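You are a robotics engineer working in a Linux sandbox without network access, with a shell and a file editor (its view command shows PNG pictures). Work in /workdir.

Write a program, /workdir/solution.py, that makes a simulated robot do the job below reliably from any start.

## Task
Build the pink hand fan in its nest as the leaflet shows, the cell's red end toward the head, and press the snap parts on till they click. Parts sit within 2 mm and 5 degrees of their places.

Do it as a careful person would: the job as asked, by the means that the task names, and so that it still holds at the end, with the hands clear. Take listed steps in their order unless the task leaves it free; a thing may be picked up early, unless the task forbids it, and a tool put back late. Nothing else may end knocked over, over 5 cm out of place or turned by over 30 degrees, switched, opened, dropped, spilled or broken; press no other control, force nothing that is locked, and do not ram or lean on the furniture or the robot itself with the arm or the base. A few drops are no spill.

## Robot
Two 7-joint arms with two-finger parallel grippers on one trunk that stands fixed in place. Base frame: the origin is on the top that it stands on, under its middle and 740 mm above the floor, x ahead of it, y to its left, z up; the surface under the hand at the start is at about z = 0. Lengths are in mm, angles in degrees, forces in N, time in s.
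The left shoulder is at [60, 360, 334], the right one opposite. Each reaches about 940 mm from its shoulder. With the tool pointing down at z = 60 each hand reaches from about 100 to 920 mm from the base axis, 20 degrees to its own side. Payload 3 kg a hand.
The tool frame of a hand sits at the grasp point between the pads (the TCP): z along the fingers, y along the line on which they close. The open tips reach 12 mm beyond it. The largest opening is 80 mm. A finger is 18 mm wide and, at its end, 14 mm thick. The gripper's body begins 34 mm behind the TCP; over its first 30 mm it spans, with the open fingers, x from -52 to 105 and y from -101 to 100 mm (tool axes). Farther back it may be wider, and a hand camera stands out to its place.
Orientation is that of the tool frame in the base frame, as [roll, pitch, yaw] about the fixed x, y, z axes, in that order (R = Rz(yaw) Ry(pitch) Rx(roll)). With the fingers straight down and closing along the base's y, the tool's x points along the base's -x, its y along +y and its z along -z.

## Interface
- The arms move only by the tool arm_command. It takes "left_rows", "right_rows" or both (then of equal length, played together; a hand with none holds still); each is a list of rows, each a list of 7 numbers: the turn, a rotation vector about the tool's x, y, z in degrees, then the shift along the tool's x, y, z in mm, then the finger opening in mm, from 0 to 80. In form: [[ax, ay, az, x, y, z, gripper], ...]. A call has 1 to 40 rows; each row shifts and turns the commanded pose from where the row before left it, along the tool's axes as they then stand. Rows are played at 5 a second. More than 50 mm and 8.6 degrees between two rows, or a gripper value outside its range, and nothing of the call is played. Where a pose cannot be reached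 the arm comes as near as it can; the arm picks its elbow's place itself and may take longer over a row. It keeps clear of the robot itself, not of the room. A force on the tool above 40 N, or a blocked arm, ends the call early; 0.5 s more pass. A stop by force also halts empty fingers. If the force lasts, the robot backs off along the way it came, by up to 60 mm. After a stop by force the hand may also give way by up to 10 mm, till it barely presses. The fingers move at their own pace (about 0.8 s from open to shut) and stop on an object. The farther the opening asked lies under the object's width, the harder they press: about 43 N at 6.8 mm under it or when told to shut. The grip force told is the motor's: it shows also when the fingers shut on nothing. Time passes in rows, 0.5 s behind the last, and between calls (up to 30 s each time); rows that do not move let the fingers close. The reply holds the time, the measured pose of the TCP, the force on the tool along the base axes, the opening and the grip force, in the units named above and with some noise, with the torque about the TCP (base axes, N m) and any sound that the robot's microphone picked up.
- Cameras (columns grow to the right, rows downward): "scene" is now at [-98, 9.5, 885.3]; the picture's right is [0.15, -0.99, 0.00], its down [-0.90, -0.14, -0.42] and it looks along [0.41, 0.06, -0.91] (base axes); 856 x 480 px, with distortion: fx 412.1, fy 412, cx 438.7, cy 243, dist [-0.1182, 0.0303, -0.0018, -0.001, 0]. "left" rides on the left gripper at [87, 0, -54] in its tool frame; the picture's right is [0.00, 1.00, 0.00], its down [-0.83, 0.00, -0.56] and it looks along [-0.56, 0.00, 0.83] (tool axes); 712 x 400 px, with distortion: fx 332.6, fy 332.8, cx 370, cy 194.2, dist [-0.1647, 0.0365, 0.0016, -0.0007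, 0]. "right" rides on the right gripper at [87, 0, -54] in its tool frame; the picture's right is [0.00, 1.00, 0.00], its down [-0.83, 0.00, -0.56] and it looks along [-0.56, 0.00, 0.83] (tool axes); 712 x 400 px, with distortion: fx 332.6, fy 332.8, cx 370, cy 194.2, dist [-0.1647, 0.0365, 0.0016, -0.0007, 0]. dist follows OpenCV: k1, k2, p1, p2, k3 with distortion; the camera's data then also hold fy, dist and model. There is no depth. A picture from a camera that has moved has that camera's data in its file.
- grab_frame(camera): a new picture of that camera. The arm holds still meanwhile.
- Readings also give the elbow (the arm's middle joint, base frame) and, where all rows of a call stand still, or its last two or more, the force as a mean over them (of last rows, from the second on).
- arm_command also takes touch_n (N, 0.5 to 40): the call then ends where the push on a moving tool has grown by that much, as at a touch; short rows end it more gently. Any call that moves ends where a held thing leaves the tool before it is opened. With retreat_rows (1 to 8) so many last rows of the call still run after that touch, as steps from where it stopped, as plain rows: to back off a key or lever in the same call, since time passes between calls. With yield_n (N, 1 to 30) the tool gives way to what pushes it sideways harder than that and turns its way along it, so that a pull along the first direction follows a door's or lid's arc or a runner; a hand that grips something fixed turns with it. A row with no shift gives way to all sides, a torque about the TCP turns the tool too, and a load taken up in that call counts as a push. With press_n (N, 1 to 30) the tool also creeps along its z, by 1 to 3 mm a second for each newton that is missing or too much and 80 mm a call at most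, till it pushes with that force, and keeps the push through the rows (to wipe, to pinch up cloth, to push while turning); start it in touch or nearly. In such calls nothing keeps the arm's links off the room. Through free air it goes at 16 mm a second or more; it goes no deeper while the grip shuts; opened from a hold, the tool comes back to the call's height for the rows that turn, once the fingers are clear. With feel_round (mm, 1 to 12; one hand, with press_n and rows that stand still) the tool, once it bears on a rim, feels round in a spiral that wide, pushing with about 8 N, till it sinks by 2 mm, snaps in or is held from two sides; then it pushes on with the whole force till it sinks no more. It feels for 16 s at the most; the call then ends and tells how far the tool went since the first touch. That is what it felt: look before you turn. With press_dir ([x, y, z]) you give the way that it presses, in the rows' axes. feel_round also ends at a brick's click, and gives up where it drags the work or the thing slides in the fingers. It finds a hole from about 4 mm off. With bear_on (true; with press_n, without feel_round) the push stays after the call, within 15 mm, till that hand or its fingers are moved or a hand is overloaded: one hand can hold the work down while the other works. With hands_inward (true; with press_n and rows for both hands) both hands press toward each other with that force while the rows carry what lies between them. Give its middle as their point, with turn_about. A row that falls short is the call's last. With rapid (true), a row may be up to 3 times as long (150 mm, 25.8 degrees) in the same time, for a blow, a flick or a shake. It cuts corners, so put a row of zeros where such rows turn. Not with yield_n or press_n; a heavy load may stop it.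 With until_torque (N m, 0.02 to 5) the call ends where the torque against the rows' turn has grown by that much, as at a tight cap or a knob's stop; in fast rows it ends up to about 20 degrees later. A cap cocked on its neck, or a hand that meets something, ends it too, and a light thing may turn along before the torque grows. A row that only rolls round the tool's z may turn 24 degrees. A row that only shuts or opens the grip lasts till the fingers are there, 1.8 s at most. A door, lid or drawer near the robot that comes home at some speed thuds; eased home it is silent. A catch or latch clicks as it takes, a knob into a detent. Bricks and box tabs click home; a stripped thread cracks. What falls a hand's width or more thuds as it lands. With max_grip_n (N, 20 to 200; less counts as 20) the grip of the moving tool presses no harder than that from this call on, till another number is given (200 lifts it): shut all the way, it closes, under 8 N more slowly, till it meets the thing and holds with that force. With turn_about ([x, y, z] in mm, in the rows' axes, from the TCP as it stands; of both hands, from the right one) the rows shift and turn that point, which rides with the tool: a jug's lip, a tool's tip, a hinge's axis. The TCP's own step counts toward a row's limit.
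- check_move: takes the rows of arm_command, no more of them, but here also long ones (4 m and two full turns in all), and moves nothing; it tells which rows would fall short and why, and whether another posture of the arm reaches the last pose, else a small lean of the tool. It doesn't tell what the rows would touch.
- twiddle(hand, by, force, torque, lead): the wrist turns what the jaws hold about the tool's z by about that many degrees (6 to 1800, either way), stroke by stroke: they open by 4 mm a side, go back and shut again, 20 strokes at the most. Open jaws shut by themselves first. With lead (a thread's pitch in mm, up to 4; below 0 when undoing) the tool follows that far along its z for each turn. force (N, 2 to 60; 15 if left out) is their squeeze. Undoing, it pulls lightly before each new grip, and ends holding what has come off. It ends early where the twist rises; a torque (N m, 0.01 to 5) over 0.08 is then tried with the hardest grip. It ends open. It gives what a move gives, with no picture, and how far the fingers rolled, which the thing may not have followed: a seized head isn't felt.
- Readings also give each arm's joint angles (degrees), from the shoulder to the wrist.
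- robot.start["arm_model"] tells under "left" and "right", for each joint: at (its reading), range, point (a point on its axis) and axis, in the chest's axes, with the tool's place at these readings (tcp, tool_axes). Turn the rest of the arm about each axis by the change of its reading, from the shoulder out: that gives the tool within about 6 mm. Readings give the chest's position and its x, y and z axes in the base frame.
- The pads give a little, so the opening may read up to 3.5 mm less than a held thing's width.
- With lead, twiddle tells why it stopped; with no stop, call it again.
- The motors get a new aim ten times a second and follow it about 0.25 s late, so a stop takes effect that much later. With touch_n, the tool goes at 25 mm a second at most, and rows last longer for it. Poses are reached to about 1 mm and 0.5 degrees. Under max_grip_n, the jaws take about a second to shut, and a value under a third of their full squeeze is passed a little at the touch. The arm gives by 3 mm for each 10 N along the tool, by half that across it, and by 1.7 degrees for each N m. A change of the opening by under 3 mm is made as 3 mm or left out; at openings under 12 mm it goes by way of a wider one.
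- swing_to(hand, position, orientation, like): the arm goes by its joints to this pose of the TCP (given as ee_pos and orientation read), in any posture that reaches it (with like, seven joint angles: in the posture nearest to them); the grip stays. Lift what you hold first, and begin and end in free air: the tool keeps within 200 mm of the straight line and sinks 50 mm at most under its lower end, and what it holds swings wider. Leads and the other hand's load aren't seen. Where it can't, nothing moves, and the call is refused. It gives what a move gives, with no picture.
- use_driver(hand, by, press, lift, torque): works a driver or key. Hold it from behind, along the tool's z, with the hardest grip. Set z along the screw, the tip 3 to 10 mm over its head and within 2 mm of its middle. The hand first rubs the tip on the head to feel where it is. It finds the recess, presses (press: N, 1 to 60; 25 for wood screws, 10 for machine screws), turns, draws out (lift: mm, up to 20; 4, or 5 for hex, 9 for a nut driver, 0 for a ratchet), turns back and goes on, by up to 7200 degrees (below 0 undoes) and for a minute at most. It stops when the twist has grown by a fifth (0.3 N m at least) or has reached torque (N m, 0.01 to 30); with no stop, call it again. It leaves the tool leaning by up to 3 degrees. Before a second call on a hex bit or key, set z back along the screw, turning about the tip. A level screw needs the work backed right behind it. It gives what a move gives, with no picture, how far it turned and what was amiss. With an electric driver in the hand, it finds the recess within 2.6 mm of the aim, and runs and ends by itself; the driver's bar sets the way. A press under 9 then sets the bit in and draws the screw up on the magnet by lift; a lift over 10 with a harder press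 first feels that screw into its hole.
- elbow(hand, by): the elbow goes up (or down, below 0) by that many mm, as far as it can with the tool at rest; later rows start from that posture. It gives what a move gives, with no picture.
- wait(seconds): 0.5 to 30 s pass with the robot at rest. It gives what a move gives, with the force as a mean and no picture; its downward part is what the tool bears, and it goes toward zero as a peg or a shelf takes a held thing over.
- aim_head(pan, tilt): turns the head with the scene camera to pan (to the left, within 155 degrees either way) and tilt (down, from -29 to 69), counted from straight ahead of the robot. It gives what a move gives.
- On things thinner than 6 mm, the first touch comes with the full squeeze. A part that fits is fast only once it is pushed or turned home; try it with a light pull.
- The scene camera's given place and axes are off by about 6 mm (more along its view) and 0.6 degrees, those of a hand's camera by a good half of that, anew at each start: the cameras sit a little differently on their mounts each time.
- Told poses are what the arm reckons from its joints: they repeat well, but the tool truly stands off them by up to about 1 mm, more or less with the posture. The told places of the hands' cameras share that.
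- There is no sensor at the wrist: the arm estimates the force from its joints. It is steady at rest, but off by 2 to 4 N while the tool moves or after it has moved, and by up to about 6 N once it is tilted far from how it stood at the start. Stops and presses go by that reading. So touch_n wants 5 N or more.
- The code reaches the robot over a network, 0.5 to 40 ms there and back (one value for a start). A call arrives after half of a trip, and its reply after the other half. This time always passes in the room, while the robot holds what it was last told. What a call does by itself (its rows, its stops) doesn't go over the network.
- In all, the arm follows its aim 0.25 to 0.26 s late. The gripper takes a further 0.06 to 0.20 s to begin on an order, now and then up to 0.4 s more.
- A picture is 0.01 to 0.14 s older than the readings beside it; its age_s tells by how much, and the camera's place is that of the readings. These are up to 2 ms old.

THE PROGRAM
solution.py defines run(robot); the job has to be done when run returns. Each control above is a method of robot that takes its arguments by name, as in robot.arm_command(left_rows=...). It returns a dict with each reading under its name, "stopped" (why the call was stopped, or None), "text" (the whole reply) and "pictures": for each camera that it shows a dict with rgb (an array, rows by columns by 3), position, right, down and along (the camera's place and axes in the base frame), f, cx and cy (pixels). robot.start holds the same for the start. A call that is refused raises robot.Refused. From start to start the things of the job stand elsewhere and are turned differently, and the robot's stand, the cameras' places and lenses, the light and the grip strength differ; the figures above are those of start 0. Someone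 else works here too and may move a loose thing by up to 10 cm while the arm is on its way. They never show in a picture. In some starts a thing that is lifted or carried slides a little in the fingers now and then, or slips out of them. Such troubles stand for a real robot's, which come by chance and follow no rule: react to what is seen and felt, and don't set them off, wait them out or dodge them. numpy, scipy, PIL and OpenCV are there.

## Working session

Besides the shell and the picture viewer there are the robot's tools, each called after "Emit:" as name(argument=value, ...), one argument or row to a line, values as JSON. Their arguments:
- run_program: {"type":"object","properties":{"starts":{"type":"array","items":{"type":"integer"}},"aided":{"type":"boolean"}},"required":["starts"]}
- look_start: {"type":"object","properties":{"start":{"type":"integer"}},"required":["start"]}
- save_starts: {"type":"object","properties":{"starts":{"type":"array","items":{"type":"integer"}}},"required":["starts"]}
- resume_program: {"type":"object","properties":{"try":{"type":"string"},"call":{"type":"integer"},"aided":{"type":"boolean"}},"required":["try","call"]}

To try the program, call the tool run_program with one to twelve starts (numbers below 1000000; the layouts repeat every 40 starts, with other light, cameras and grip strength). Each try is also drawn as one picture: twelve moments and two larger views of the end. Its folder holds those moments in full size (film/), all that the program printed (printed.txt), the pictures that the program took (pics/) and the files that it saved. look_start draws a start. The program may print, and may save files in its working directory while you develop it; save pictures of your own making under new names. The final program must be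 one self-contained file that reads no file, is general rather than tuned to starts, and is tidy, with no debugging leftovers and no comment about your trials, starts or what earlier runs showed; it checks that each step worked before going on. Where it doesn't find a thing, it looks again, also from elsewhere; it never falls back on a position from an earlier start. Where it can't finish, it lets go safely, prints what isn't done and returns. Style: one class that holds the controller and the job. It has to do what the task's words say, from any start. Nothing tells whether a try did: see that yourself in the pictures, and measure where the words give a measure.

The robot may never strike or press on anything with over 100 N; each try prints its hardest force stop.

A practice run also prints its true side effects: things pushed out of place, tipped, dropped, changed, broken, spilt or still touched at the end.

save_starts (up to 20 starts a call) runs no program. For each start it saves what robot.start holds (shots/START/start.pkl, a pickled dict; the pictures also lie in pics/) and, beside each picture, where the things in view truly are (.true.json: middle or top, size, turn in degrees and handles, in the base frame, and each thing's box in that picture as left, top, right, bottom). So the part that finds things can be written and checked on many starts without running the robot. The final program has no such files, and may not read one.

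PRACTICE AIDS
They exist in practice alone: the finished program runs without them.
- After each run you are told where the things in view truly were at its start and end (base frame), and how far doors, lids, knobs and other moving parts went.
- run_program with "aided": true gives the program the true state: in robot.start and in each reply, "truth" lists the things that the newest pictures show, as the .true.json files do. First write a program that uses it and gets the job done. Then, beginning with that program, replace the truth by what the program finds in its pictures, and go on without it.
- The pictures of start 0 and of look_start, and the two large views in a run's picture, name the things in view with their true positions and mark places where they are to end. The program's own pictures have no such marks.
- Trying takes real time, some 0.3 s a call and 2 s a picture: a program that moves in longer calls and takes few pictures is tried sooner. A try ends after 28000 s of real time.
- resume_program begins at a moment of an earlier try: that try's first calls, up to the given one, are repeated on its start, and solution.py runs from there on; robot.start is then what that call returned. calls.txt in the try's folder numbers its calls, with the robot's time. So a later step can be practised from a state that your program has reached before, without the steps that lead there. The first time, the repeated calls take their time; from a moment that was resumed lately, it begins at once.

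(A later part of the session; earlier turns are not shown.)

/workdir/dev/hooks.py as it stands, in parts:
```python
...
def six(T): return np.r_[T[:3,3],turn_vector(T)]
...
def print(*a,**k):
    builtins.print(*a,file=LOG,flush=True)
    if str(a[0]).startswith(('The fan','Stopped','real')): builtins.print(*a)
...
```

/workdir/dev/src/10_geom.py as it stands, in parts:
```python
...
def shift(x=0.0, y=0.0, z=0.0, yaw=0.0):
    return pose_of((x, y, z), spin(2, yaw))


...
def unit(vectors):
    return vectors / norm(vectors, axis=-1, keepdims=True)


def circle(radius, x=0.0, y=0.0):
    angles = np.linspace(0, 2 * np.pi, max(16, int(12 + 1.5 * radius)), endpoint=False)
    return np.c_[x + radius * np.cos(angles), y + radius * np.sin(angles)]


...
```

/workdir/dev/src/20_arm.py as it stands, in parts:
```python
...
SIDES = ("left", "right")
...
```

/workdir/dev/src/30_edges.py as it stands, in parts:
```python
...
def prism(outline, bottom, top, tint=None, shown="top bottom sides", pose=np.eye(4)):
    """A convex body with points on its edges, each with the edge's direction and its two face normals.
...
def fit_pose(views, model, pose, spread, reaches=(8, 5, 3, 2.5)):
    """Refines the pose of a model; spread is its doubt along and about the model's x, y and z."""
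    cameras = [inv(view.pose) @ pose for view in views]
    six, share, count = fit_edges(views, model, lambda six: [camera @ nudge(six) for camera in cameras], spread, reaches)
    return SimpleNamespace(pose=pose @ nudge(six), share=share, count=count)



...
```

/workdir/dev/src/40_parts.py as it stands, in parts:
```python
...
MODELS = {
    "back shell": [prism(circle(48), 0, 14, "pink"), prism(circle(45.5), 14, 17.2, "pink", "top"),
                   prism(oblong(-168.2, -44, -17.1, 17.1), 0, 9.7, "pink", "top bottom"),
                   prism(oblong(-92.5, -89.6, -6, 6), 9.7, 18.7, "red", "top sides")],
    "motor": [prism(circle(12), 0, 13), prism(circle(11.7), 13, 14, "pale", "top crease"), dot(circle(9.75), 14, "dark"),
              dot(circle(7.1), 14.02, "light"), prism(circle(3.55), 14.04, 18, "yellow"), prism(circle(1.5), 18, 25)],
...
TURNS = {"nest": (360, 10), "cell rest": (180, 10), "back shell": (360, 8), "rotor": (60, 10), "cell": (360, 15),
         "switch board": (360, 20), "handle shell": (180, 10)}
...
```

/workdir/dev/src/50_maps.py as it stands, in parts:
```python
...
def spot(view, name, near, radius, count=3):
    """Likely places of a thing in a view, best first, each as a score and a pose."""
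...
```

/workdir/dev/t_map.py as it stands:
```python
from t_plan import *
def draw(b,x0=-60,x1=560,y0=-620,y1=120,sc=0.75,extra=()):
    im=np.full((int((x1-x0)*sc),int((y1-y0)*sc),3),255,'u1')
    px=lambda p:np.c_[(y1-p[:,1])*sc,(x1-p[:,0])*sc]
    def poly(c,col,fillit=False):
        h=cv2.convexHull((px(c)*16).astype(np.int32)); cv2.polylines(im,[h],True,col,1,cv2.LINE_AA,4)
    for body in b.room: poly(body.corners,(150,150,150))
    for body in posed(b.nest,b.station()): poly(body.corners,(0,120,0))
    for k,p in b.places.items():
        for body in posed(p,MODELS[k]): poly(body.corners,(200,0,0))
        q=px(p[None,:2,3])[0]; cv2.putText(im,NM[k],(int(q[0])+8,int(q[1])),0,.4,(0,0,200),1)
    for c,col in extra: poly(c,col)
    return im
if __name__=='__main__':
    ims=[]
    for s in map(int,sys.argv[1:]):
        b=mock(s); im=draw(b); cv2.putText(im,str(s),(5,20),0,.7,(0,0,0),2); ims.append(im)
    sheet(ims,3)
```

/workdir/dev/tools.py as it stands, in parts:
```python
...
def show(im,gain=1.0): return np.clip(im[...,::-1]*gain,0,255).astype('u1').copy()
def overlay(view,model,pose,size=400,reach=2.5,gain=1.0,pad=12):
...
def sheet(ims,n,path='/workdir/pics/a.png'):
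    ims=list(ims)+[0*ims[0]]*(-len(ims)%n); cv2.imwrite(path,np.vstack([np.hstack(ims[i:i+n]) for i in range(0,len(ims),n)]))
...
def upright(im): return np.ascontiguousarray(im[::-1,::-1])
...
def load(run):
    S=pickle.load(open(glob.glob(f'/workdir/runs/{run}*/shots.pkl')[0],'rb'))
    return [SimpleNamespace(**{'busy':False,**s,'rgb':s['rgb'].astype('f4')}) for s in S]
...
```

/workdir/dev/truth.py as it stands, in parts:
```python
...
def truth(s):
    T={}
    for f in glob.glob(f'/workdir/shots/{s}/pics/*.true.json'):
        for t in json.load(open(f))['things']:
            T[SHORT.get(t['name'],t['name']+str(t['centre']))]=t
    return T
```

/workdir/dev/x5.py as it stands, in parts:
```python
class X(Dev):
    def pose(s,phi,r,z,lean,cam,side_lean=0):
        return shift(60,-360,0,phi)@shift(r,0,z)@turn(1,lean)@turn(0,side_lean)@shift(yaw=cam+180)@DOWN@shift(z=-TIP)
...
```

View /workdir/pics/a.png

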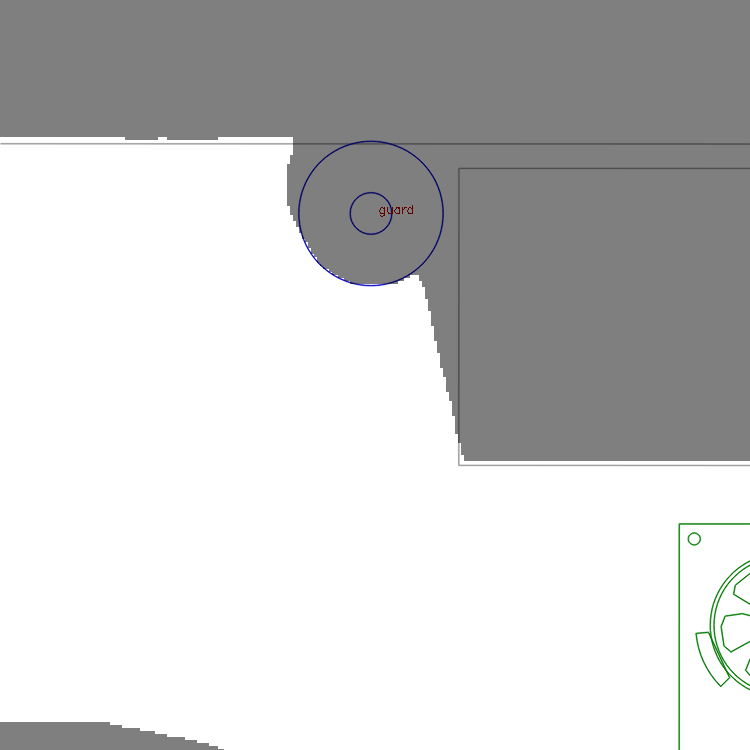

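```bash
cd /workdir; dev/tl 027 130 "^survey" 60 150 | grep -v "^ handy\|^ lower\|^ press\|^ fan\|^ slide\|^ gripped"; echo ....;  dev/tl 027 152 "^survey" 22 150| grep -v "^ handy\|^ lower\|^ press\|^ fan\|^ slide\|^ gripped"
```

```text
survey 37 shell(365,243) guard(375,407) rotor(41,-205) badge(113,25) shell(29,207) rest(237,-87) ring(393,-25) motor(357,-207) button(381,-281) cell(3
--- move aside clamp ring {}
 grip clamp ring ('right', 150, 'aside', 49.0, 45, 22, '', '', '', [45, 21, 1, 156, 1, -19, -1]) 5.3
 fit clamp ring [391.26 -24.9   -0.  ] 0 tilt 0 0.76 91
 grip clamp ring ('right', 94, 'aside', 43.0, 25, 0, '', '', '', [44, 19, 1, 142, -1, 19, 21]) 5.3
 fit clamp ring [391.49 -24.48  -0.  ] 0 tilt 0 0.75 90
 grip clamp ring ('right', 109, 'aside', 43.0, 45, 22, '', '', '', [46, 21, -1, 157, -1, -19, 1]) 5.2
 fit clamp ring [391.2  -25.17  -0.  ] 0 tilt 0 0.67 80
 grip clamp ring ('right', 91, 'aside', 43.0, 25, 0, '', '', '', [47, 19, -1, 142, 1, 19, 19]) 5.0
 fit clamp ring [391.83 -24.9    0.  ] 0 tilt 0 0.73 88
 grip clamp ring ('right', 82, 'aside', 43.0, 25, 0, '', '', '', [47, 19, -1, 142, 1, 19, 19]) 5.2
 take False 60 42.9 0.0
 grip clamp ring ('right', 106, 'aside', 43.0, 45, 22, '', '', '', [46, 21, -1, 157, -1, -19, 1]) 5.1
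 fit clamp ring [391.08 -25.12  -0.01] 0 tilt 0 0.67 80
 grip clamp ring ('right', 95, 'aside', 43.0, 45, 22, '', '', '', [46, 21, -1, 157, -1, -19, 1]) 5.0
 take True 71 32.7 31.2
 aside clamp ring True [ 413.85 -170.56   -0.04]
--- move aside cell {'only_if_askew': True}
 grip cell ('right', 19, 'aside', 33, 47, 0, '', '', '', [43, 11, -1, 154, 1, 14, -5]) 0.1
 fit cell [360.95 -86.96   0.  ] 47 tilt 0 0.97 105
 grip cell ('right', 2, 'aside', 33, 47, 0, '', '', '', [44, 11, -1, 154, 1, 14, -5]) 0.1
--- move aside switch board {'only_if_askew': True}
 grip switch board ('left', 73, 'aside', 27, 0, 0, '', '', '', [67, 42, 2, 98, -2, 40, 69]) 0.1
 fit switch board [ 311.94 -261.93    0.  ] 2 tilt 0 1.0 83
 grip switch board ('left', 30, 'aside', 27, 2, 0, '', '', '', [69, 42, -1, 98, 1, 40, 69]) 0.1
===== back shell 92 180.7
 grip back shell ('right', 104, 'direct', 49.3, 8, 0, '', '', '', [69, 38, -1, 106, 1, 36, 59]) 0.2
 fit back shell [367.1  244.08   0.03] 8 tilt 0 0.89 132
 grip back shell ('right', 26, 'direct', 49.3, 8, 0, '', '', '', [69, 38, -1, 105, 1, 36, 59]) 0.2
 take True 108 33.2 31.0
 insert True ([303.0, 80.0, 20.0], [10.0, 30.0], -90.0, 0)
===== motor 124 220.1
 grip motor ('right', 44, 'direct', 39, -40, 0, '', '', '', [28, 4, -1, 167, 0, 9, 67]) 1.5
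 fit motor [ 357.22 -206.84   -0.  ] 0 tilt 0 0.98 154
 grip motor ('right', 43, 'direct', 39, -40, 0, '', '', '', [28, 4, -1, 167, 0, 9, 67]) 1.3
 take True 137 22.4 30.8
 insert True ([363.0, 80.0, 25.0], [13.0, 38.0], -104.0, 0)
===== clamp ring 153 256.5
 grip clamp ring ('right', 20, 'direct', 49, 0, 0, '', '', '', [30, 12, -2, 155, 2, 13, 27]) 0.6
 fit clamp ring [ 414.62 -170.73   -0.  ] 0 tilt 0 0.78 93
 grip clamp ring ('right', 21, 'direct', 49, 0, 0, '', '', '', [30, 12, -2, 155, 2, 13, 27]) 0.4
 take True 166 32.9 30.6
....
survey 41 shell(369,116) guard(373,382) rotor(379,-406) badge(397,-128) shell(233,328) rest(239,-184) ring(13,-80) motor(259,164) button(245,-298) cel
--- move aside badge {}
 grip badge ('right', 106, 'aside', 45.0, 35, 12, '', '', '', [35, 13, 0, 162, -1, -7, 1]) 5.1
 fit badge [ 397.44 -129.71    0.  ] 0 tilt 0 0.81 60
 grip badge ('right', 72, 'aside', 51, 0, 0, '', '', '', [33, 13, 1, 154, -1, 14, 35]) 0.1
 fit badge [ 397.42 -129.92    0.  ] 0 tilt 0 0.93 69
 grip badge ('right', 62, 'aside', 51, 0, 0, '', '', '', [33, 13, 1, 154, -1, 14, 35]) 0.1
 take True 57 34.4 41.0
 aside badge True [ 412.62 -219.7     0.  ]
--- move aside cell {'only_if_askew': True}
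 grip cell ('right', 124, 'aside', 33.0, -15, 33, '', '', '', [-10, 7, 3, 161, 6, 45, 3]) 2.6
 fit cell [ 266.1 -369.8    0. ] -16 tilt 0 0.92 101
 grip cell ('right', 180, 'aside', 33, 164, 0, '', '', '', [-32, 10, 40, 161, 150, -13, 53]) 0.1
 fit cell [ 265.65 -369.34   -0.  ] -17 tilt 0 0.81 89
 grip cell ('right', 133, 'aside', 33, 163, 0, '', '', '', [-33, 10, 41, 161, 149, -13, 55]) 0.1
--- move aside switch board {'only_if_askew': True}
 grip switch board ('left', 82, 'aside', 27, -80, 0, '', '', '', [67, 47, 2, 89, -2, 44, -11]) 0.1
 fit switch board [ 322.4  -290.94    0.  ] 90 tilt 0 0.96 78
 grip switch board ('left', 46, 'aside', 27, -90, 0, '', '', '', [67, 47, 1, 89, -1, 44, -21]) 0.1
```

```bash
cd /workdir; dev/tl 027 130 "===== badge" 48 150 | grep -v "^ handy\|^ lower\|^ press\|^ fan\|^ slide\|^ gripped"; echo ....;  dev/tl 027 152 "===== back" 26 150| grep -v "^ handy\|^ lower\|^ press\|^ fan\|^ slide\|^ gripped"; dev/tl 027 152 "===== clamp" 26 150| grep -v "^ handy\|^ lower\|^ press\|^ fan\|^ slide\|^ gripped"
```

```text
===== badge 267 402.8
 grip badge ('right', 590, 'aside', 51.0, -121, 22, '', '', '', [78, 18, 1, 139, 10, 44, -169]) 7.0
 fit badge [113.58  24.28   0.01] 0 tilt 0 1.0 74
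 grip badge ('right', 521, 'aside', 51.0, 179, 22, '', '', '', [72, 13, 3, 150, 44, 30, -145]) 6.3
 fit badge [116.49  24.61   0.01] 0 tilt 0 0.49 36
 fit badge [116.49  24.61   0.01] 0 tilt 0 0.49 36
 unsure badge False
 search badge
survey 281 shell(29,205) rest(239,-85) button(381,-279) cell(363,-85) board(313,-263)
  route left [315. 479. 194.] 3 0 0.3
  route left [366. 171. 194.] 3 0 0.5
survey 332 badge(113,25) shell(29,205) rest(239,-87) button(381,-279) cell(363,-85) board(313,-263)
 search -> True
 grip badge ('right', 590, 'aside', 51.0, -121, 22, '', '', '', [78, 18, 1, 139, 10, 44, -169]) 6.8
 fit badge [113.78  24.51   0.01] 0 tilt 0 1.0 74
 grip badge ('right', 521, 'aside', 51.0, 179, 22, '', '', '', [72, 13, 3, 150, 44, 30, -145]) 5.5
 fit badge [116.22  24.56   0.01] 0 tilt 0 0.5 37
 fit badge [116.22  24.56   0.01] 0 tilt 0 0.5 37
 unsure badge False
 search badge
survey 345 shell(29,205) rest(239,-87) button(381,-279) cell(363,-85) board(313,-263)
  route left [315. 479. 194.] 3 0 0.2
  route left [366. 171. 194.] 3 0 0.4
survey 396 badge(113,25) shell(29,205) rest(239,-87) button(381,-281) cell(363,-85) board(313,-263)
 search -> True
 grip badge ('right', 590, 'aside', 51.0, -121, 22, '', '', '', [78, 18, 1, 139, 10, 44, -169]) 6.1
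 fit badge [113.5   24.36   0.01] 0 tilt 0 1.0 74
 grip badge ('right', 521, 'aside', 51.0, 179, 22, '', '', '', [72, 13, 3, 150, 44, 30, -145]) 5.2
 fit badge [116.26  24.51   0.01] 0 tilt 0 0.49 36
 fit badge [116.26  24.5    0.01] 0 tilt 0 0.49 36
 unsure badge False
 search badge
survey 409 shell(29,205) rest(239,-87) button(381,-281) cell(363,-85) board(313,-263)
  route left [315. 479. 194.] 3 0 0.3
  route left [347. 360. 670.] 3 0 0.2
  swing right [234. 148. 234.] [ 73.   5.  -2. 128.   0.  47. -19.] [-10.   0.  11.  -0.  -1.   0.   1.] None
survey 460 badge(113,25) shell(29,205) rest(239,-87) button(381,-281) cell(363,-85) board(313,-263)
 search -> True
 grip badge ('right', 590, 'aside', 51.0, -121, 22, '', '', '', [78, 18, 1, 139, 10, 44, -169]) 6.4
 fit badge [113.3   24.11   0.01] 0 tilt 0 0.99 73
 grip badge ('right', 521, 'aside', 51.0, 179, 22, '', '', '', [72, 13, 3, 150, 45, 30, -145]) 5.2
 fit badge [116.52  24.63   0.  ] 0 tilt 0 0.51 38
 unsure badge True
 grip badge ('right', 507, 'aside', 51.0, 180, 22, '', '', '', [71, 13, 4, 149, 43, 30, -145]) 5.3
 fit badge [113.26  24.58   0.01] 0 tilt 0 0.88 65
 grip badge ('right', 517, 'aside', 51.0, 179, 22, '', '', '', [73, 13, 3, 150, 45, 30, -145]) 5.3
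 fit badge [116.47  24.63   0.01] 0 tilt 0 0.5 37
 fit badge [116.47  24.63   0.01] 0 tilt 0 0.5 37
....
===== back shell 82 140.0
 grip back shell ('right', 650, 'aside', 49.3, 106, 28, '', '', '', [71, 60, -2, 64, -15, 80, -31]) 0.9
 fit back shell [367.86 139.68   0.  ] -84 tilt 0 0.32 43
 fit back shell [327.45 239.91  -2.69] 123 tilt 23 0.18 30
 unsure back shell False
 search back shell
survey 92 shell(369,116) guard(373,382) rotor(379,-406) badge(411,-218) shell(233,328) rest(239,-184) ring(13,-80) motor(259,164) button(245,-298) cel
 search -> True
 grip back shell ('right', 648, 'aside', 49.3, 105, 28, '', '', '', [68, 60, 1, 63, -17, 81, -29]) 0.9
 fit back shell [366.93 129.44   2.82] -84 tilt 28 0.48 56
 fit back shell [327.51 236.47   0.  ] 123 tilt 14 0.16 26
 unsure back shell False
 search back shell
survey 100 guard(373,382) rotor(379,-406) badge(411,-218) shell(233,328) rest(239,-184) ring(13,-80) motor(259,164) button(245,-298) cell(271,-370) bo
  route right [152. 130. 194.] 3 0 0.5
  swing left [233. -88. 194.] [ 63.   1.   6. 140.  -0.  39. -21.] [-15.  -0.  15.   0.  -0.   0.   0.] None
survey 141 shell(369,116) guard(373,382) rotor(379,-406) badge(411,-218) shell(233,328) rest(239,-184) ring(13,-80) motor(259,162) button(245,-298) ce
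 search -> True
 grip back shell ('right', 648, 'aside', 49.3, 105, 28, '', '', '', [68, 60, 1, 63, -17, 81, -29]) 0.8
 fit back shell [367.08 128.58   3.15] -84 tilt 28 0.53 61
 unsure back shell True
 grip back shell ('right', 602, 'aside', 49.3, 96, 22, '', '', '', [69, 58, -3, 66, -8, 76, -25]) 0.6
 fit back shell [369.72 115.39   0.03] -84 tilt 0 0.85 190
 grip back shell ('right', 641, 'aside', 49.3, 106, 28, '', '', '', [67, 54, 2, 74, -18, 75, -29]) 1.0
 fit back shell [370.35 116.07   0.01] -84 tilt 0 0.9 120
 grip back shell ('right', 601, 'aside', 49.3, 106, 28, '', '', '', [67, 54, 2, 74, -19, 75, -29]) 0.9
===== clamp ring 231 392.6
 grip clamp ring ('left', 764, 'aside', 79.0, 69, 28, '', '', 15.0, [55, 40, 46, 120, -35, 67, -165]) 6.2
  route left [ -11. -102.   59.] None 0 0.7
 grip clamp ring ('left', 818, 'aside', 49.0, -121, 33, '', '', '', [160, 59, -62, 115, 39, 74, -47]) 5.9
  route left [  -4. -109.   57.] None 0 0.8
 grip clamp ring ('right', 853, 'aside', 49.0, 59, 33, '', '', '', [-145, 48, -51, 164, 139, 7, -29]) 6.0
  route right [  -4. -109.   57.] None 0 0.5
 grip clamp ring ('left', 854, 'aside', 79.0, -51, 48, 'drawn', '', 15.0, [43, 48, 40, 111, -4, 72, 37]) 5.7
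 fit clamp ring [ 11.53 -80.09  -0.  ] 0 tilt 0 0.8 96
 grip clamp ring ('left', 718, 'aside', 49.0, -40, 48, 'drawn', '', '', [56, 40, 25, 115, 15, 67, 31]) 6.4
 take False 250 49.6 0.0
 grip clamp ring ('left', 669, 'aside', 49.0, -41, 42, 'drawn', '', '', [72, 33, 10, 118, 23, 64, 25]) 6.7
 fit clamp ring [ 15.53 -83.42   4.23] 0 tilt 2 0.92 110
 grip clamp ring ('left', 654, 'aside', 49.0, -41, 42, '', '', '', [72, 33, 10, 118, 23, 65, 25]) 2.2
 take True 261 30.4 40.8
 aside clamp ring True [288.7  104.97 -44.95]
 grip clamp ring ('left', 58, 'direct', 49, -45, 0, '', '', '', [40, 7, 7, 165, -5, 8, 7]) 1.4
 fit clamp ring [287.11 106.94  -0.01] 0 tilt 0 0.87 104
 grip clamp ring ('left', 45, 'direct', 49, -40, 0, '', '', '', [37, 6, 9, 166, -7, 8, 13]) 1.4
 take True 282 32.8 41.1
```

```bash
cd /workdir/dev; cat > x1.py <<'E'
from replay import *
ims=[]
for run,name,k in (('027_start130','badge',1),('027_start152','back shell',0)):
    S=load(run); v=[v for v in S if v.tag=='hover '+name][k]
    bel=v.places[name]; print(six(bel),v.truth[name]['centre'],[(round(float(s),2),six(p)[[0,1,5]]) for s,p in spot(v,name,bel[:3,3]*(1,1,0),130,2)])
    f=fit_pose([v],MODELS[name],bel,[5,5,.02,.01,.01,6 if name in TURNS else .01]); print('   ',round(f.share,2),f.count,six(f.pose))
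    ims.append(upright(show(v.rgb,1.1)))
sheet(ims,2)
E
python x1.py
```

```text
[113.58  24.28   0.01  -0.     0.     0.  ] [113.0, 25.0, 5.0] [(0.98, array([113.58,  24.28,   0.  ])), (0.85, array([111.58,  24.28,   0.  ]))]
    0.49 36 [116.5   24.61   0.02  -0.     0.     0.  ]
[370.84 116.9    0.02   0.01   0.   -84.23] [364.0, 175.0, 10.0] [(0.32, array([372.84, 148.9 , -80.  ])), (0.25, array([328.84, 246.9 , 122.67]))]
    0.96 97 [370.33 116.     0.03   0.01   0.   -83.98]
```

View /workdir/pics/a.png

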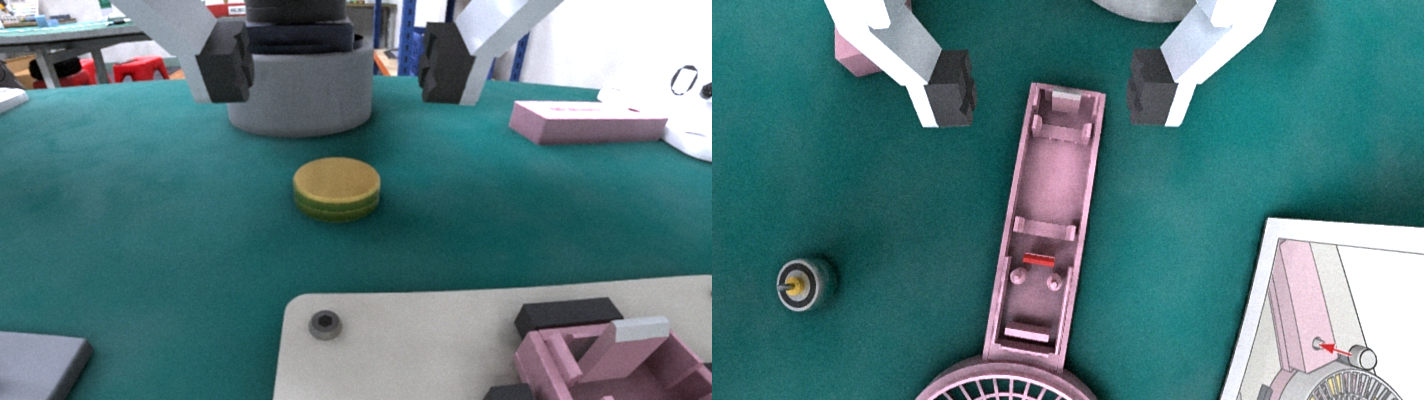

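```bash
cd /workdir/dev; cp -r src ../keep/src_027; cat > x1.py <<'E'
from replay import *
S=load('027_start130'); name='badge'; ims=[]
v=[v for v in S if v.tag=='hover '+name][1]
bel=v.places[name]
for r in ((8,5,3,2.5),(5,3,2.5),(3,2.5),(2.5,2.5)):
    f=fit_pose([v],MODELS[name],bel,[5,5,.02,.01,.01,.01],r); print(r,round(f.share,2),f.count,six(f.pose)); ims.append(overlay(v,MODELS[name],f.pose,350))
sheet(ims,4)
E
python x1.py; sed -n '/^def find_edges/,/^def edge_field/p' src/30_edges.py
```

```text
(8, 5, 3, 2.5) 0.49 36 [116.5   24.61   0.02  -0.     0.     0.  ]
(5, 3, 2.5) 0.49 36 [116.5   24.61   0.02  -0.     0.     0.  ]
(3, 2.5) 0.16 12 [115.88  24.64   0.02  -0.     0.    -0.  ]
(2.5, 2.5) 0.42 31 [114.27  24.58   0.02  -0.     0.     0.  ]
def find_edges(view, model, pose, reach):
    """Looks across each edge of a model, up to reach pixels either way, for the step that the picture shows."""
    point, along, outward, tints = visible_edges(view, posed(pose, model))
    pixel = project(view, point)
    tangent = unit(project(view, point + 0.1 * along) - pixel)
    normal = tangent[:, ::-1] * (1, -1)
    normal *= np.sign(((project(view, point + 0.1 * outward) - pixel) * normal).sum(1))[:, None]
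    offsets = np.arange(-reach - 2, reach + 2.1, 0.5)
    line = pixel[:, None] + normal[:, None] * offsets[:, None]
    profile = np.zeros(line.shape[:2] + (3,))
    for aside in (-1.5, 0, 1.5) if len(point) else ():
        spots = (line + aside * tangent[:, None]).astype(np.float32)
        profile += cv2.remap(view.rgb, spots, None, cv2.INTER_LINEAR, borderMode=cv2.BORDER_REPLICATE) / 3
    fall = -2 * gaussian_filter1d(profile, 1.6, order=1, axis=1)
    drop = (fall * tints[:, None]).sum(2)
    peak = (drop[:, 1:-1] >= drop[:, :-2]) & (drop[:, 1:-1] >= drop[:, 2:])
    merit = np.where(peak, drop[:, 1:-1] * np.exp(-0.5 * (offsets[1:-1] / reach) ** 2), 0)
    best = merit.argmax(1) + 1
    before, top, after = (drop[np.arange(len(best)), best + k] for k in (-1, 0, 1))
    offset = offsets[best] + 0.25 * np.clip((before - after) / np.minimum(before - 2 * top + after, -1e-6), -1, 1)
    weight = np.clip(top / 6, 0, 1) * (top > 1.5) * (merit.max(1) > 0)
    return placed(inv(pose), point), pixel + normal * offset[:, None], normal, weight


def fit_edges(views, model, poses_for, spread, reaches):
    """Fits the numbers, each expected within its spread of 0, from which poses_for gives the model in each camera.

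    Returns them with the share of the model's visible edge points that the pictures bear out, and their count.
    """
    spread, numbers = np.asarray(spread, float), np.zeros(len(spread))

    def misses(values):
        return np.concatenate([((project(view, placed(pose, point)) - pixel) * normal).sum(1) for view, pose,
                               (point, pixel, normal, _) in zip(views, poses_for(values * spread), edges)])

    for reach in reaches:
        edges = [find_edges(view, model, pose, reach) for view, pose in zip(views, poses_for(numbers * spread))]
        strength, miss = np.concatenate([edge[3] for edge in edges]), misses(numbers)
        slopes = np.array([(misses(numbers + step) - miss) / 1e-3 for step in 1e-3 * np.eye(len(spread))]).T
        change = np.zeros(len(spread))
        for scale in reach * np.array([1, 0.5, 0.25, 0.17, 0.17, 0.17]):
            weighted = slopes.T * strength ** 2 / (scale ** 2 + (miss + slopes @ change) ** 2)
            change = -np.linalg.solve(weighted @ slopes + np.eye(len(spread)), weighted @ miss + numbers)
        numbers = numbers + change
    agree = (np.abs(misses(numbers)) < 0.8) & (strength > 0.3)
    return numbers * spread, agree.sum() / max(len(agree), 1), agree.sum()


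def fit_pose(views, model, pose, spread, reaches=(8, 5, 3, 2.5)):
    """Refines the pose of a model; spread is its doubt along and about the model's x, y and z."""
    cameras = [inv(view.pose) @ pose for view in views]
    six, share, count = fit_edges(views, model, lambda six: [camera @ nudge(six) for camera in cameras], spread, reaches)
    return SimpleNamespace(pose=pose @ nudge(six), share=share, count=count)



def edge_field(view):
```

View /workdir/pics/a.png

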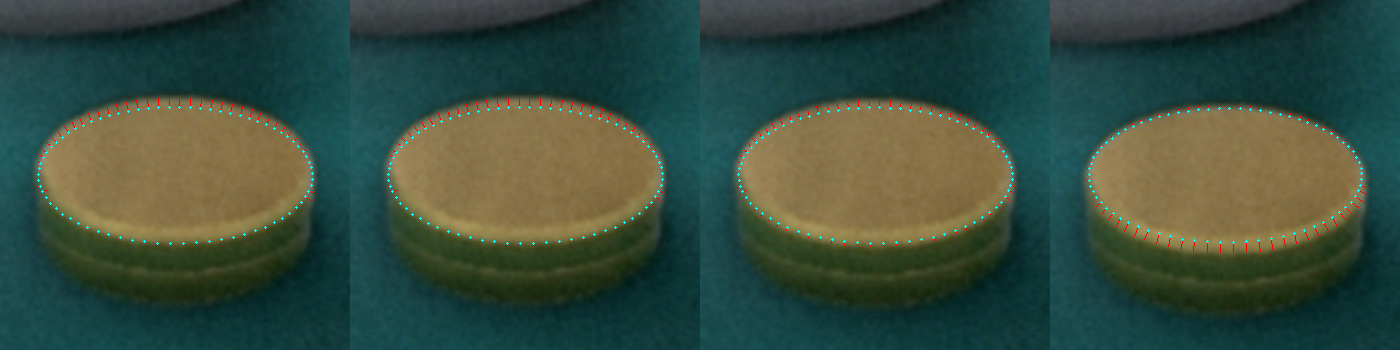

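```bash
cd /workdir/dev; cat t_fit.py; sed -n '/^def prism/,/^def hull_planes/p;/^def visible_edges/,/^def find_edges/p' src/30_edges.py; cat > x1.py <<'E'
from replay import *
name='badge'; V=[]
for d in sorted(glob.glob('/workdir/runs/02[4567]_*')):
    try: S=load(d.split('/')[-1])
    except Exception as e: continue
    for v in S:
        if v.tag=='hover badge' and v.camera in SIDES and 'badge' in v.places and 'badge' in v.truth and norm(v.places['badge'][:2,3]-v.truth['badge']['centre'][:2])<8: V.append(v)
pickle.dump(V,open('/tmp/badge.pkl','wb')); print(len(V))
E
python x1.py; cat > x2.py <<'E'
from replay import *
V=pickle.load(open('/tmp/badge.pkl','rb'))
def test(M,label):
    R=[]
    for v in V:
        t=np.r_[v.truth['badge']['centre'][:2],0]; f=fit_pose([v],M,shift(*t),[5,5,.02,.01,.01,.01]); d=t+(0,0,10)-v.pose[:3,3]; u=unit(d*(1,1,0))
        R.append((np.degrees(np.arctan2(norm(d[:2]),-d[2])),f.share,(f.pose[:3,3]-t)@u))
    R=np.array(R); print(label,*[f'| {a}-{b}: n{m.sum()} share {R[m,1].mean():.2f}/{R[m,1].min():.2f} bias {R[m,2].mean():.2f} sd {R[m,2].std():.2f}' for a,b in ((0,33),(33,45),(45,90)) for m in [(R[:,0]>=a)&(R[:,0]<b)] if m.any()])
test(MODELS['badge'],'now')
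for r1,z1,r2,z2 in ((17.9,9,17.2,10.2),(17.6,9.2,17.2,10.2),(17.4,9.2,17.4,10.1),(17.7,9.3,17.4,10.1),(17.3,9.5,17.3,10.2)):
    test([prism(circle(r1),0,z1,'yellow','crease'),prism(circle(r2),z1,z2,'yellow','top')],(r1,z1,r2,z2))
E
python x2.py
```

```text
from lib import *
import re
def shots(pattern,runs):
    for run in runs:
        for i,v in enumerate(load(run)):
            m=re.match('hover (.*)',v.tag)
            if m and v.camera!='scene' and not v.held and re.search(pattern,m[1]) and m[1] in v.truth: yield run,i,m[1],v
if __name__=='__main__':
  runs=sorted(r.split('/')[-2] for k in sys.argv[2:] for r in glob.glob(f'/workdir/runs/{k}*/shots.pkl'))
  for run,i,name,v in shots(sys.argv[1],runs):
    b=FanBuilder.__new__(FanBuilder); b.nest=v.nest; b.fan=v.fan; b.built=v.built; b.places=dict(v.places); b.misled=[]; b.carve=lambda v:0; b.room=[]
    if name not in b.places: continue
    fits=[]; f0=b.fit_part
    def fp(*a): f=f0(*a); fits.append(f); return f
    b.fit_part=fp; t0=time.time(); ok=b.examine(v,name); t=v.truth[name]
    if ok:
        p=b.places[name]; mid=np.concatenate([x.corners for x in MODELS[name]]); c=placed(p,(mid.max(0)+mid.min(0))/2); f=[f for f in fits if f.pose is p or np.allclose(f.pose,p)][-1]
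        e=c-t['centre']; bad=norm(e[:2])>3 or abs(e[2])>2
        print(run,i,name,'z',t['centre'][2],'tilt',t['tilt'],round(tilt_of(p)),'err',e.round(1),round(wrapped(yaw_of(p)-t['yaw']-90)) if name in TURNS else '',round(f.share,2),f.count,'%.1fs'%(time.time()-t0),'<<<<' if bad else '')
    else: print(run,i,name,'NOT FOUND',t['centre'],[(round(f.share,2),f.count) for f in fits])
def prism(outline, bottom, top, tint=None, shown="top bottom sides", pose=np.eye(4)):
    """A convex body with points on its edges, each with the edge's direction and its two face normals.

    shown names the edges to look for. "crease" adds the top rim where both of its faces are in view;
    "face" is the top rim where only the top face is.
    """
    up, edges = np.array([0, 0, 1.0]), []
    steps = np.c_[np.roll(outline, -1, 0) - outline, np.zeros(len(outline))]
    normals = np.cross(unit(steps), up)
    for i, (corner, step) in enumerate(zip(np.c_[outline, np.zeros(len(outline))], steps)):
        count = max(1, round(norm(step) / min(5, 1 + norm(step) / 8)))
        for point in corner + step * (np.arange(count)[:, None] + 0.5) / count:
            if "top" in shown or "face" in shown:
                edges.append([point + top * up, unit(step), normals[i], up])
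            if "bottom" in shown:
                edges.append([point + bottom * up, unit(step), normals[i], -up])
        if "sides" in shown:
            count = int(np.clip((top - bottom) / 3, 1, 16))
            edges += [[corner + up * (bottom + (top - bottom) * (k + 0.5) / count), up, normals[i], normals[i - 1]]
                      for k in range(count)]
    edges = np.array(edges).reshape(-1, 4, 3)
    corners = np.array([[*corner, z] for z in (bottom, top) for corner in outline])
    body = SimpleNamespace(edges=edges, corners=corners, planes=hull_planes(corners), tint=tint,
                           crease=("crease" in shown) & (edges[:, 3, 2] == 1), face="face" in shown)
    return posed(pose, [body])[0]


def hull_planes(corners):
def visible_edges(view, model):
    """Points, directions, outward normals and tints of the edges that a model in the camera's frame shows."""
    found = []
    for body in (body for body in model if body.tint):
        point, along, first, second = body.edges.transpose(1, 0, 2)
        sees_first, sees_second = (first * point).sum(1) < 0, (second * point).sum(1) < 0
        crease = body.crease & sees_first & sees_second
        keep = ((sees_first != sees_second) | crease) & (sees_second | (not body.face)) & in_sight(view, point)
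        point, along, crease = point[keep], along[keep], crease[keep]
        outward = unit(np.cross(point, along))
        outward *= np.sign((outward * (first[keep] + second[keep] * ~crease[:, None])).sum(1))[:, None]
        keep = np.ones(len(point), bool)
        for other in model + view.covers:
            if other is not body and len(point):
                outside = entry(other.planes, point + 0.8 * outward)
                keep &= np.minimum(outside, entry(other.planes, point - 0.8 * outward)) > 1 - 2 / norm(point, axis=1)
                if other.tint == body.tint and not other.face:
                    keep &= crease | np.isinf(outside)
        tints = np.where(crease[:, None], TINTS["light"], TINTS[body.tint])
        found.append(np.stack([point, along, outward, tints], 1)[keep])
    return np.concatenate(found).transpose(1, 0, 2)


def find_edges(view, model, pose, reach):
63
now | 0-33: n3 share 0.99/0.99 bias -0.19 sd 0.09 | 33-45: n45 share 0.92/0.50 bias 0.21 sd 0.39 | 45-90: n15 share 0.82/0.49 bias -0.26 sd 1.33
(17.9, 9, 17.2, 10.2) | 0-33: n3 share 0.99/0.99 bias -0.19 sd 0.09 | 33-45: n45 share 0.97/0.81 bias 0.25 sd 0.38 | 45-90: n15 share 0.99/0.95 bias 0.23 sd 0.76
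(17.6, 9.2, 17.2, 10.2) | 0-33: n3 share 0.99/0.99 bias -0.19 sd 0.09 | 33-45: n45 share 0.97/0.81 bias 0.25 sd 0.38 | 45-90: n15 share 0.99/0.95 bias 0.23 sd 0.76
(17.4, 9.2, 17.4, 10.1) | 0-33: n3 share 1.00/1.00 bias -0.17 sd 0.09 | 33-45: n45 share 1.00/0.95 bias 0.09 sd 0.38 | 45-90: n15 share 1.00/0.98 bias 0.16 sd 0.74
(17.7, 9.3, 17.4, 10.1) | 0-33: n3 share 1.00/1.00 bias -0.17 sd 0.09 | 33-45: n45 share 1.00/0.95 bias 0.09 sd 0.38 | 45-90: n15 share 1.00/0.98 bias 0.16 sd 0.74
(17.3, 9.5, 17.3, 10.2) | 0-33: n3 share 1.00/1.00 bias -0.18 sd 0.09 | 33-45: n45 share 0.99/0.86 bias 0.12 sd 0.38 | 45-90: n15 share 1.00/0.97 bias 0.09 sd 0.76
```

```bash
cd /workdir/dev; sed -i "s/'yellow','crease')/'yellow','top crease')/; s/R\[m,1\].mean():.2f}\/{R\[m,1\].min():.2f}/R[m,1].mean():.2f}\/{R[m,1].min():.2f} c{R[m,3].mean():.0f}/; s/@u))/@u,f.count))/" x2.py; sed -i 's/for r1,z1,r2,z2 in (.*/for r1,z1,r2,z2 in ((17.9,9,17.2,10.2),(17.6,9.2,17.2,10.2),(17.4,9.2,17.3,10.1),(17.7,9.3,17.4,10.1),(17.3,9.5,17.3,10.2),(17.2,9.2,17.2,10.2),(17.0,9.2,17.3,10.2),(17.0,9.0,17.3,10.2)):/' x2.py; python x2.py
```

```text
now | 0-33: n3 share 0.99/0.99 c73 bias -0.19 sd 0.09 | 33-45: n45 share 0.92/0.50 c68 bias 0.21 sd 0.39 | 45-90: n15 share 0.82/0.49 c61 bias -0.26 sd 1.33
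(17.9, 9, 17.2, 10.2) | 0-33: n3 share 0.67/0.63 c100 bias -0.21 sd 0.09 | 33-45: n45 share 0.53/0.30 c46 bias 1.17 sd 0.67 | 45-90: n15 share 0.80/0.54 c61 bias 0.48 sd 1.22
(17.6, 9.2, 17.2, 10.2) | 0-33: n3 share 1.00/0.99 c150 bias -0.13 sd 0.10 | 33-45: n45 share 0.69/0.47 c69 bias 0.71 sd 0.45 | 45-90: n15 share 0.76/0.53 c58 bias 0.18 sd 1.21
(17.4, 9.2, 17.3, 10.1) | 0-33: n3 share 1.00/1.00 c150 bias -0.15 sd 0.09 | 33-45: n45 share 0.79/0.64 c89 bias 0.84 sd 0.41 | 45-90: n15 share 0.72/0.55 c57 bias 0.35 sd 1.31
(17.7, 9.3, 17.4, 10.1) | 0-33: n3 share 0.99/0.98 c150 bias -0.17 sd 0.09 | 33-45: n45 share 0.76/0.71 c91 bias 0.44 sd 0.40 | 45-90: n15 share 0.75/0.51 c62 bias 0.24 sd 1.29
(17.3, 9.5, 17.3, 10.2) | 0-33: n3 share 1.00/0.99 c147 bias -0.17 sd 0.09 | 33-45: n45 share 0.84/0.60 c97 bias 0.64 sd 0.39 | 45-90: n15 share 0.71/0.56 c59 bias 0.16 sd 1.34
(17.2, 9.2, 17.2, 10.2) | 0-33: n3 share 0.85/0.80 c126 bias -0.20 sd 0.09 | 33-45: n45 share 0.75/0.62 c74 bias 0.59 sd 0.41 | 45-90: n15 share 0.71/0.54 c54 bias 0.28 sd 1.36
(17.0, 9.2, 17.3, 10.2) | 0-33: n3 share 0.51/0.50 c75 bias -0.19 sd 0.09 | 33-45: n45 share 0.73/0.65 c70 bias 0.31 sd 0.38 | 45-90: n15 share 0.71/0.54 c54 bias 0.06 sd 1.32
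(17.0, 9.0, 17.3, 10.2) | 0-33: n3 share 0.51/0.50 c75 bias -0.19 sd 0.09 | 33-45: n45 share 0.77/0.68 c67 bias 0.33 sd 0.39 | 45-90: n15 share 0.75/0.54 c54 bias 0.13 sd 1.24
```

```bash
cd /workdir/dev; ls -t | head -30; ls ../runs | awk -F_ '{print $1}' | uniq -c | tail -8; cat build.py; cat ed.py
```

```text
x2.py
x1.py
t.py
hooks.py
tools.py
t_det.py
sm
t_x.py
t_r67.py
t_grip.py
t_cal.py
t_r41.py
t_leaf.py
t_fit.py
x6.py
t_ref.py
replay.py
tl
t_plan.py
x5.py
t_map.py
src
x4.py
ed.py
t_fan.py
t_slide.py
t_held.py
x3.py
dims.py
t_spot.py
      1 019
      1 020
      1 021
     12 022
     12 024
     12 025
     12 026
     12 027
import glob,sys,re
src=''.join(open(f).read() for f in sorted(glob.glob('/workdir/dev/src/*.py')))
src=re.sub(r'class FanBuilder\(FanBuilder\):  #JOIN\n','',src)
for extra in sys.argv[1:]: src+='\n\n'+open('/workdir/dev/'+extra).read()
open('/workdir/solution.py','w').write(src)
compile(src,'solution.py','exec'); print(len(src.splitlines()),'lines')
def sub(p,old,new,count=1):
    p='/workdir/dev/'+p; s=open(p).read(); assert old in s,(p,old[:60]); open(p,'w').write(s.replace(old,new,count))
def cut(p,a,b,new):
    p='/workdir/dev/'+p; s=open(p).read(); i=s.index(a); j=s.index(b,i) if b else len(s); open(p,'w').write(s[:i]+new+s[j:])
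ARM,EDG,PAR,MAP,CLS,CAL,JOB,HK=('src/20_arm.py','src/30_edges.py','src/40_parts.py','src/50_maps.py','src/60_class.py','src/70_calib.py','src/80_job.py','hooks.py')
```

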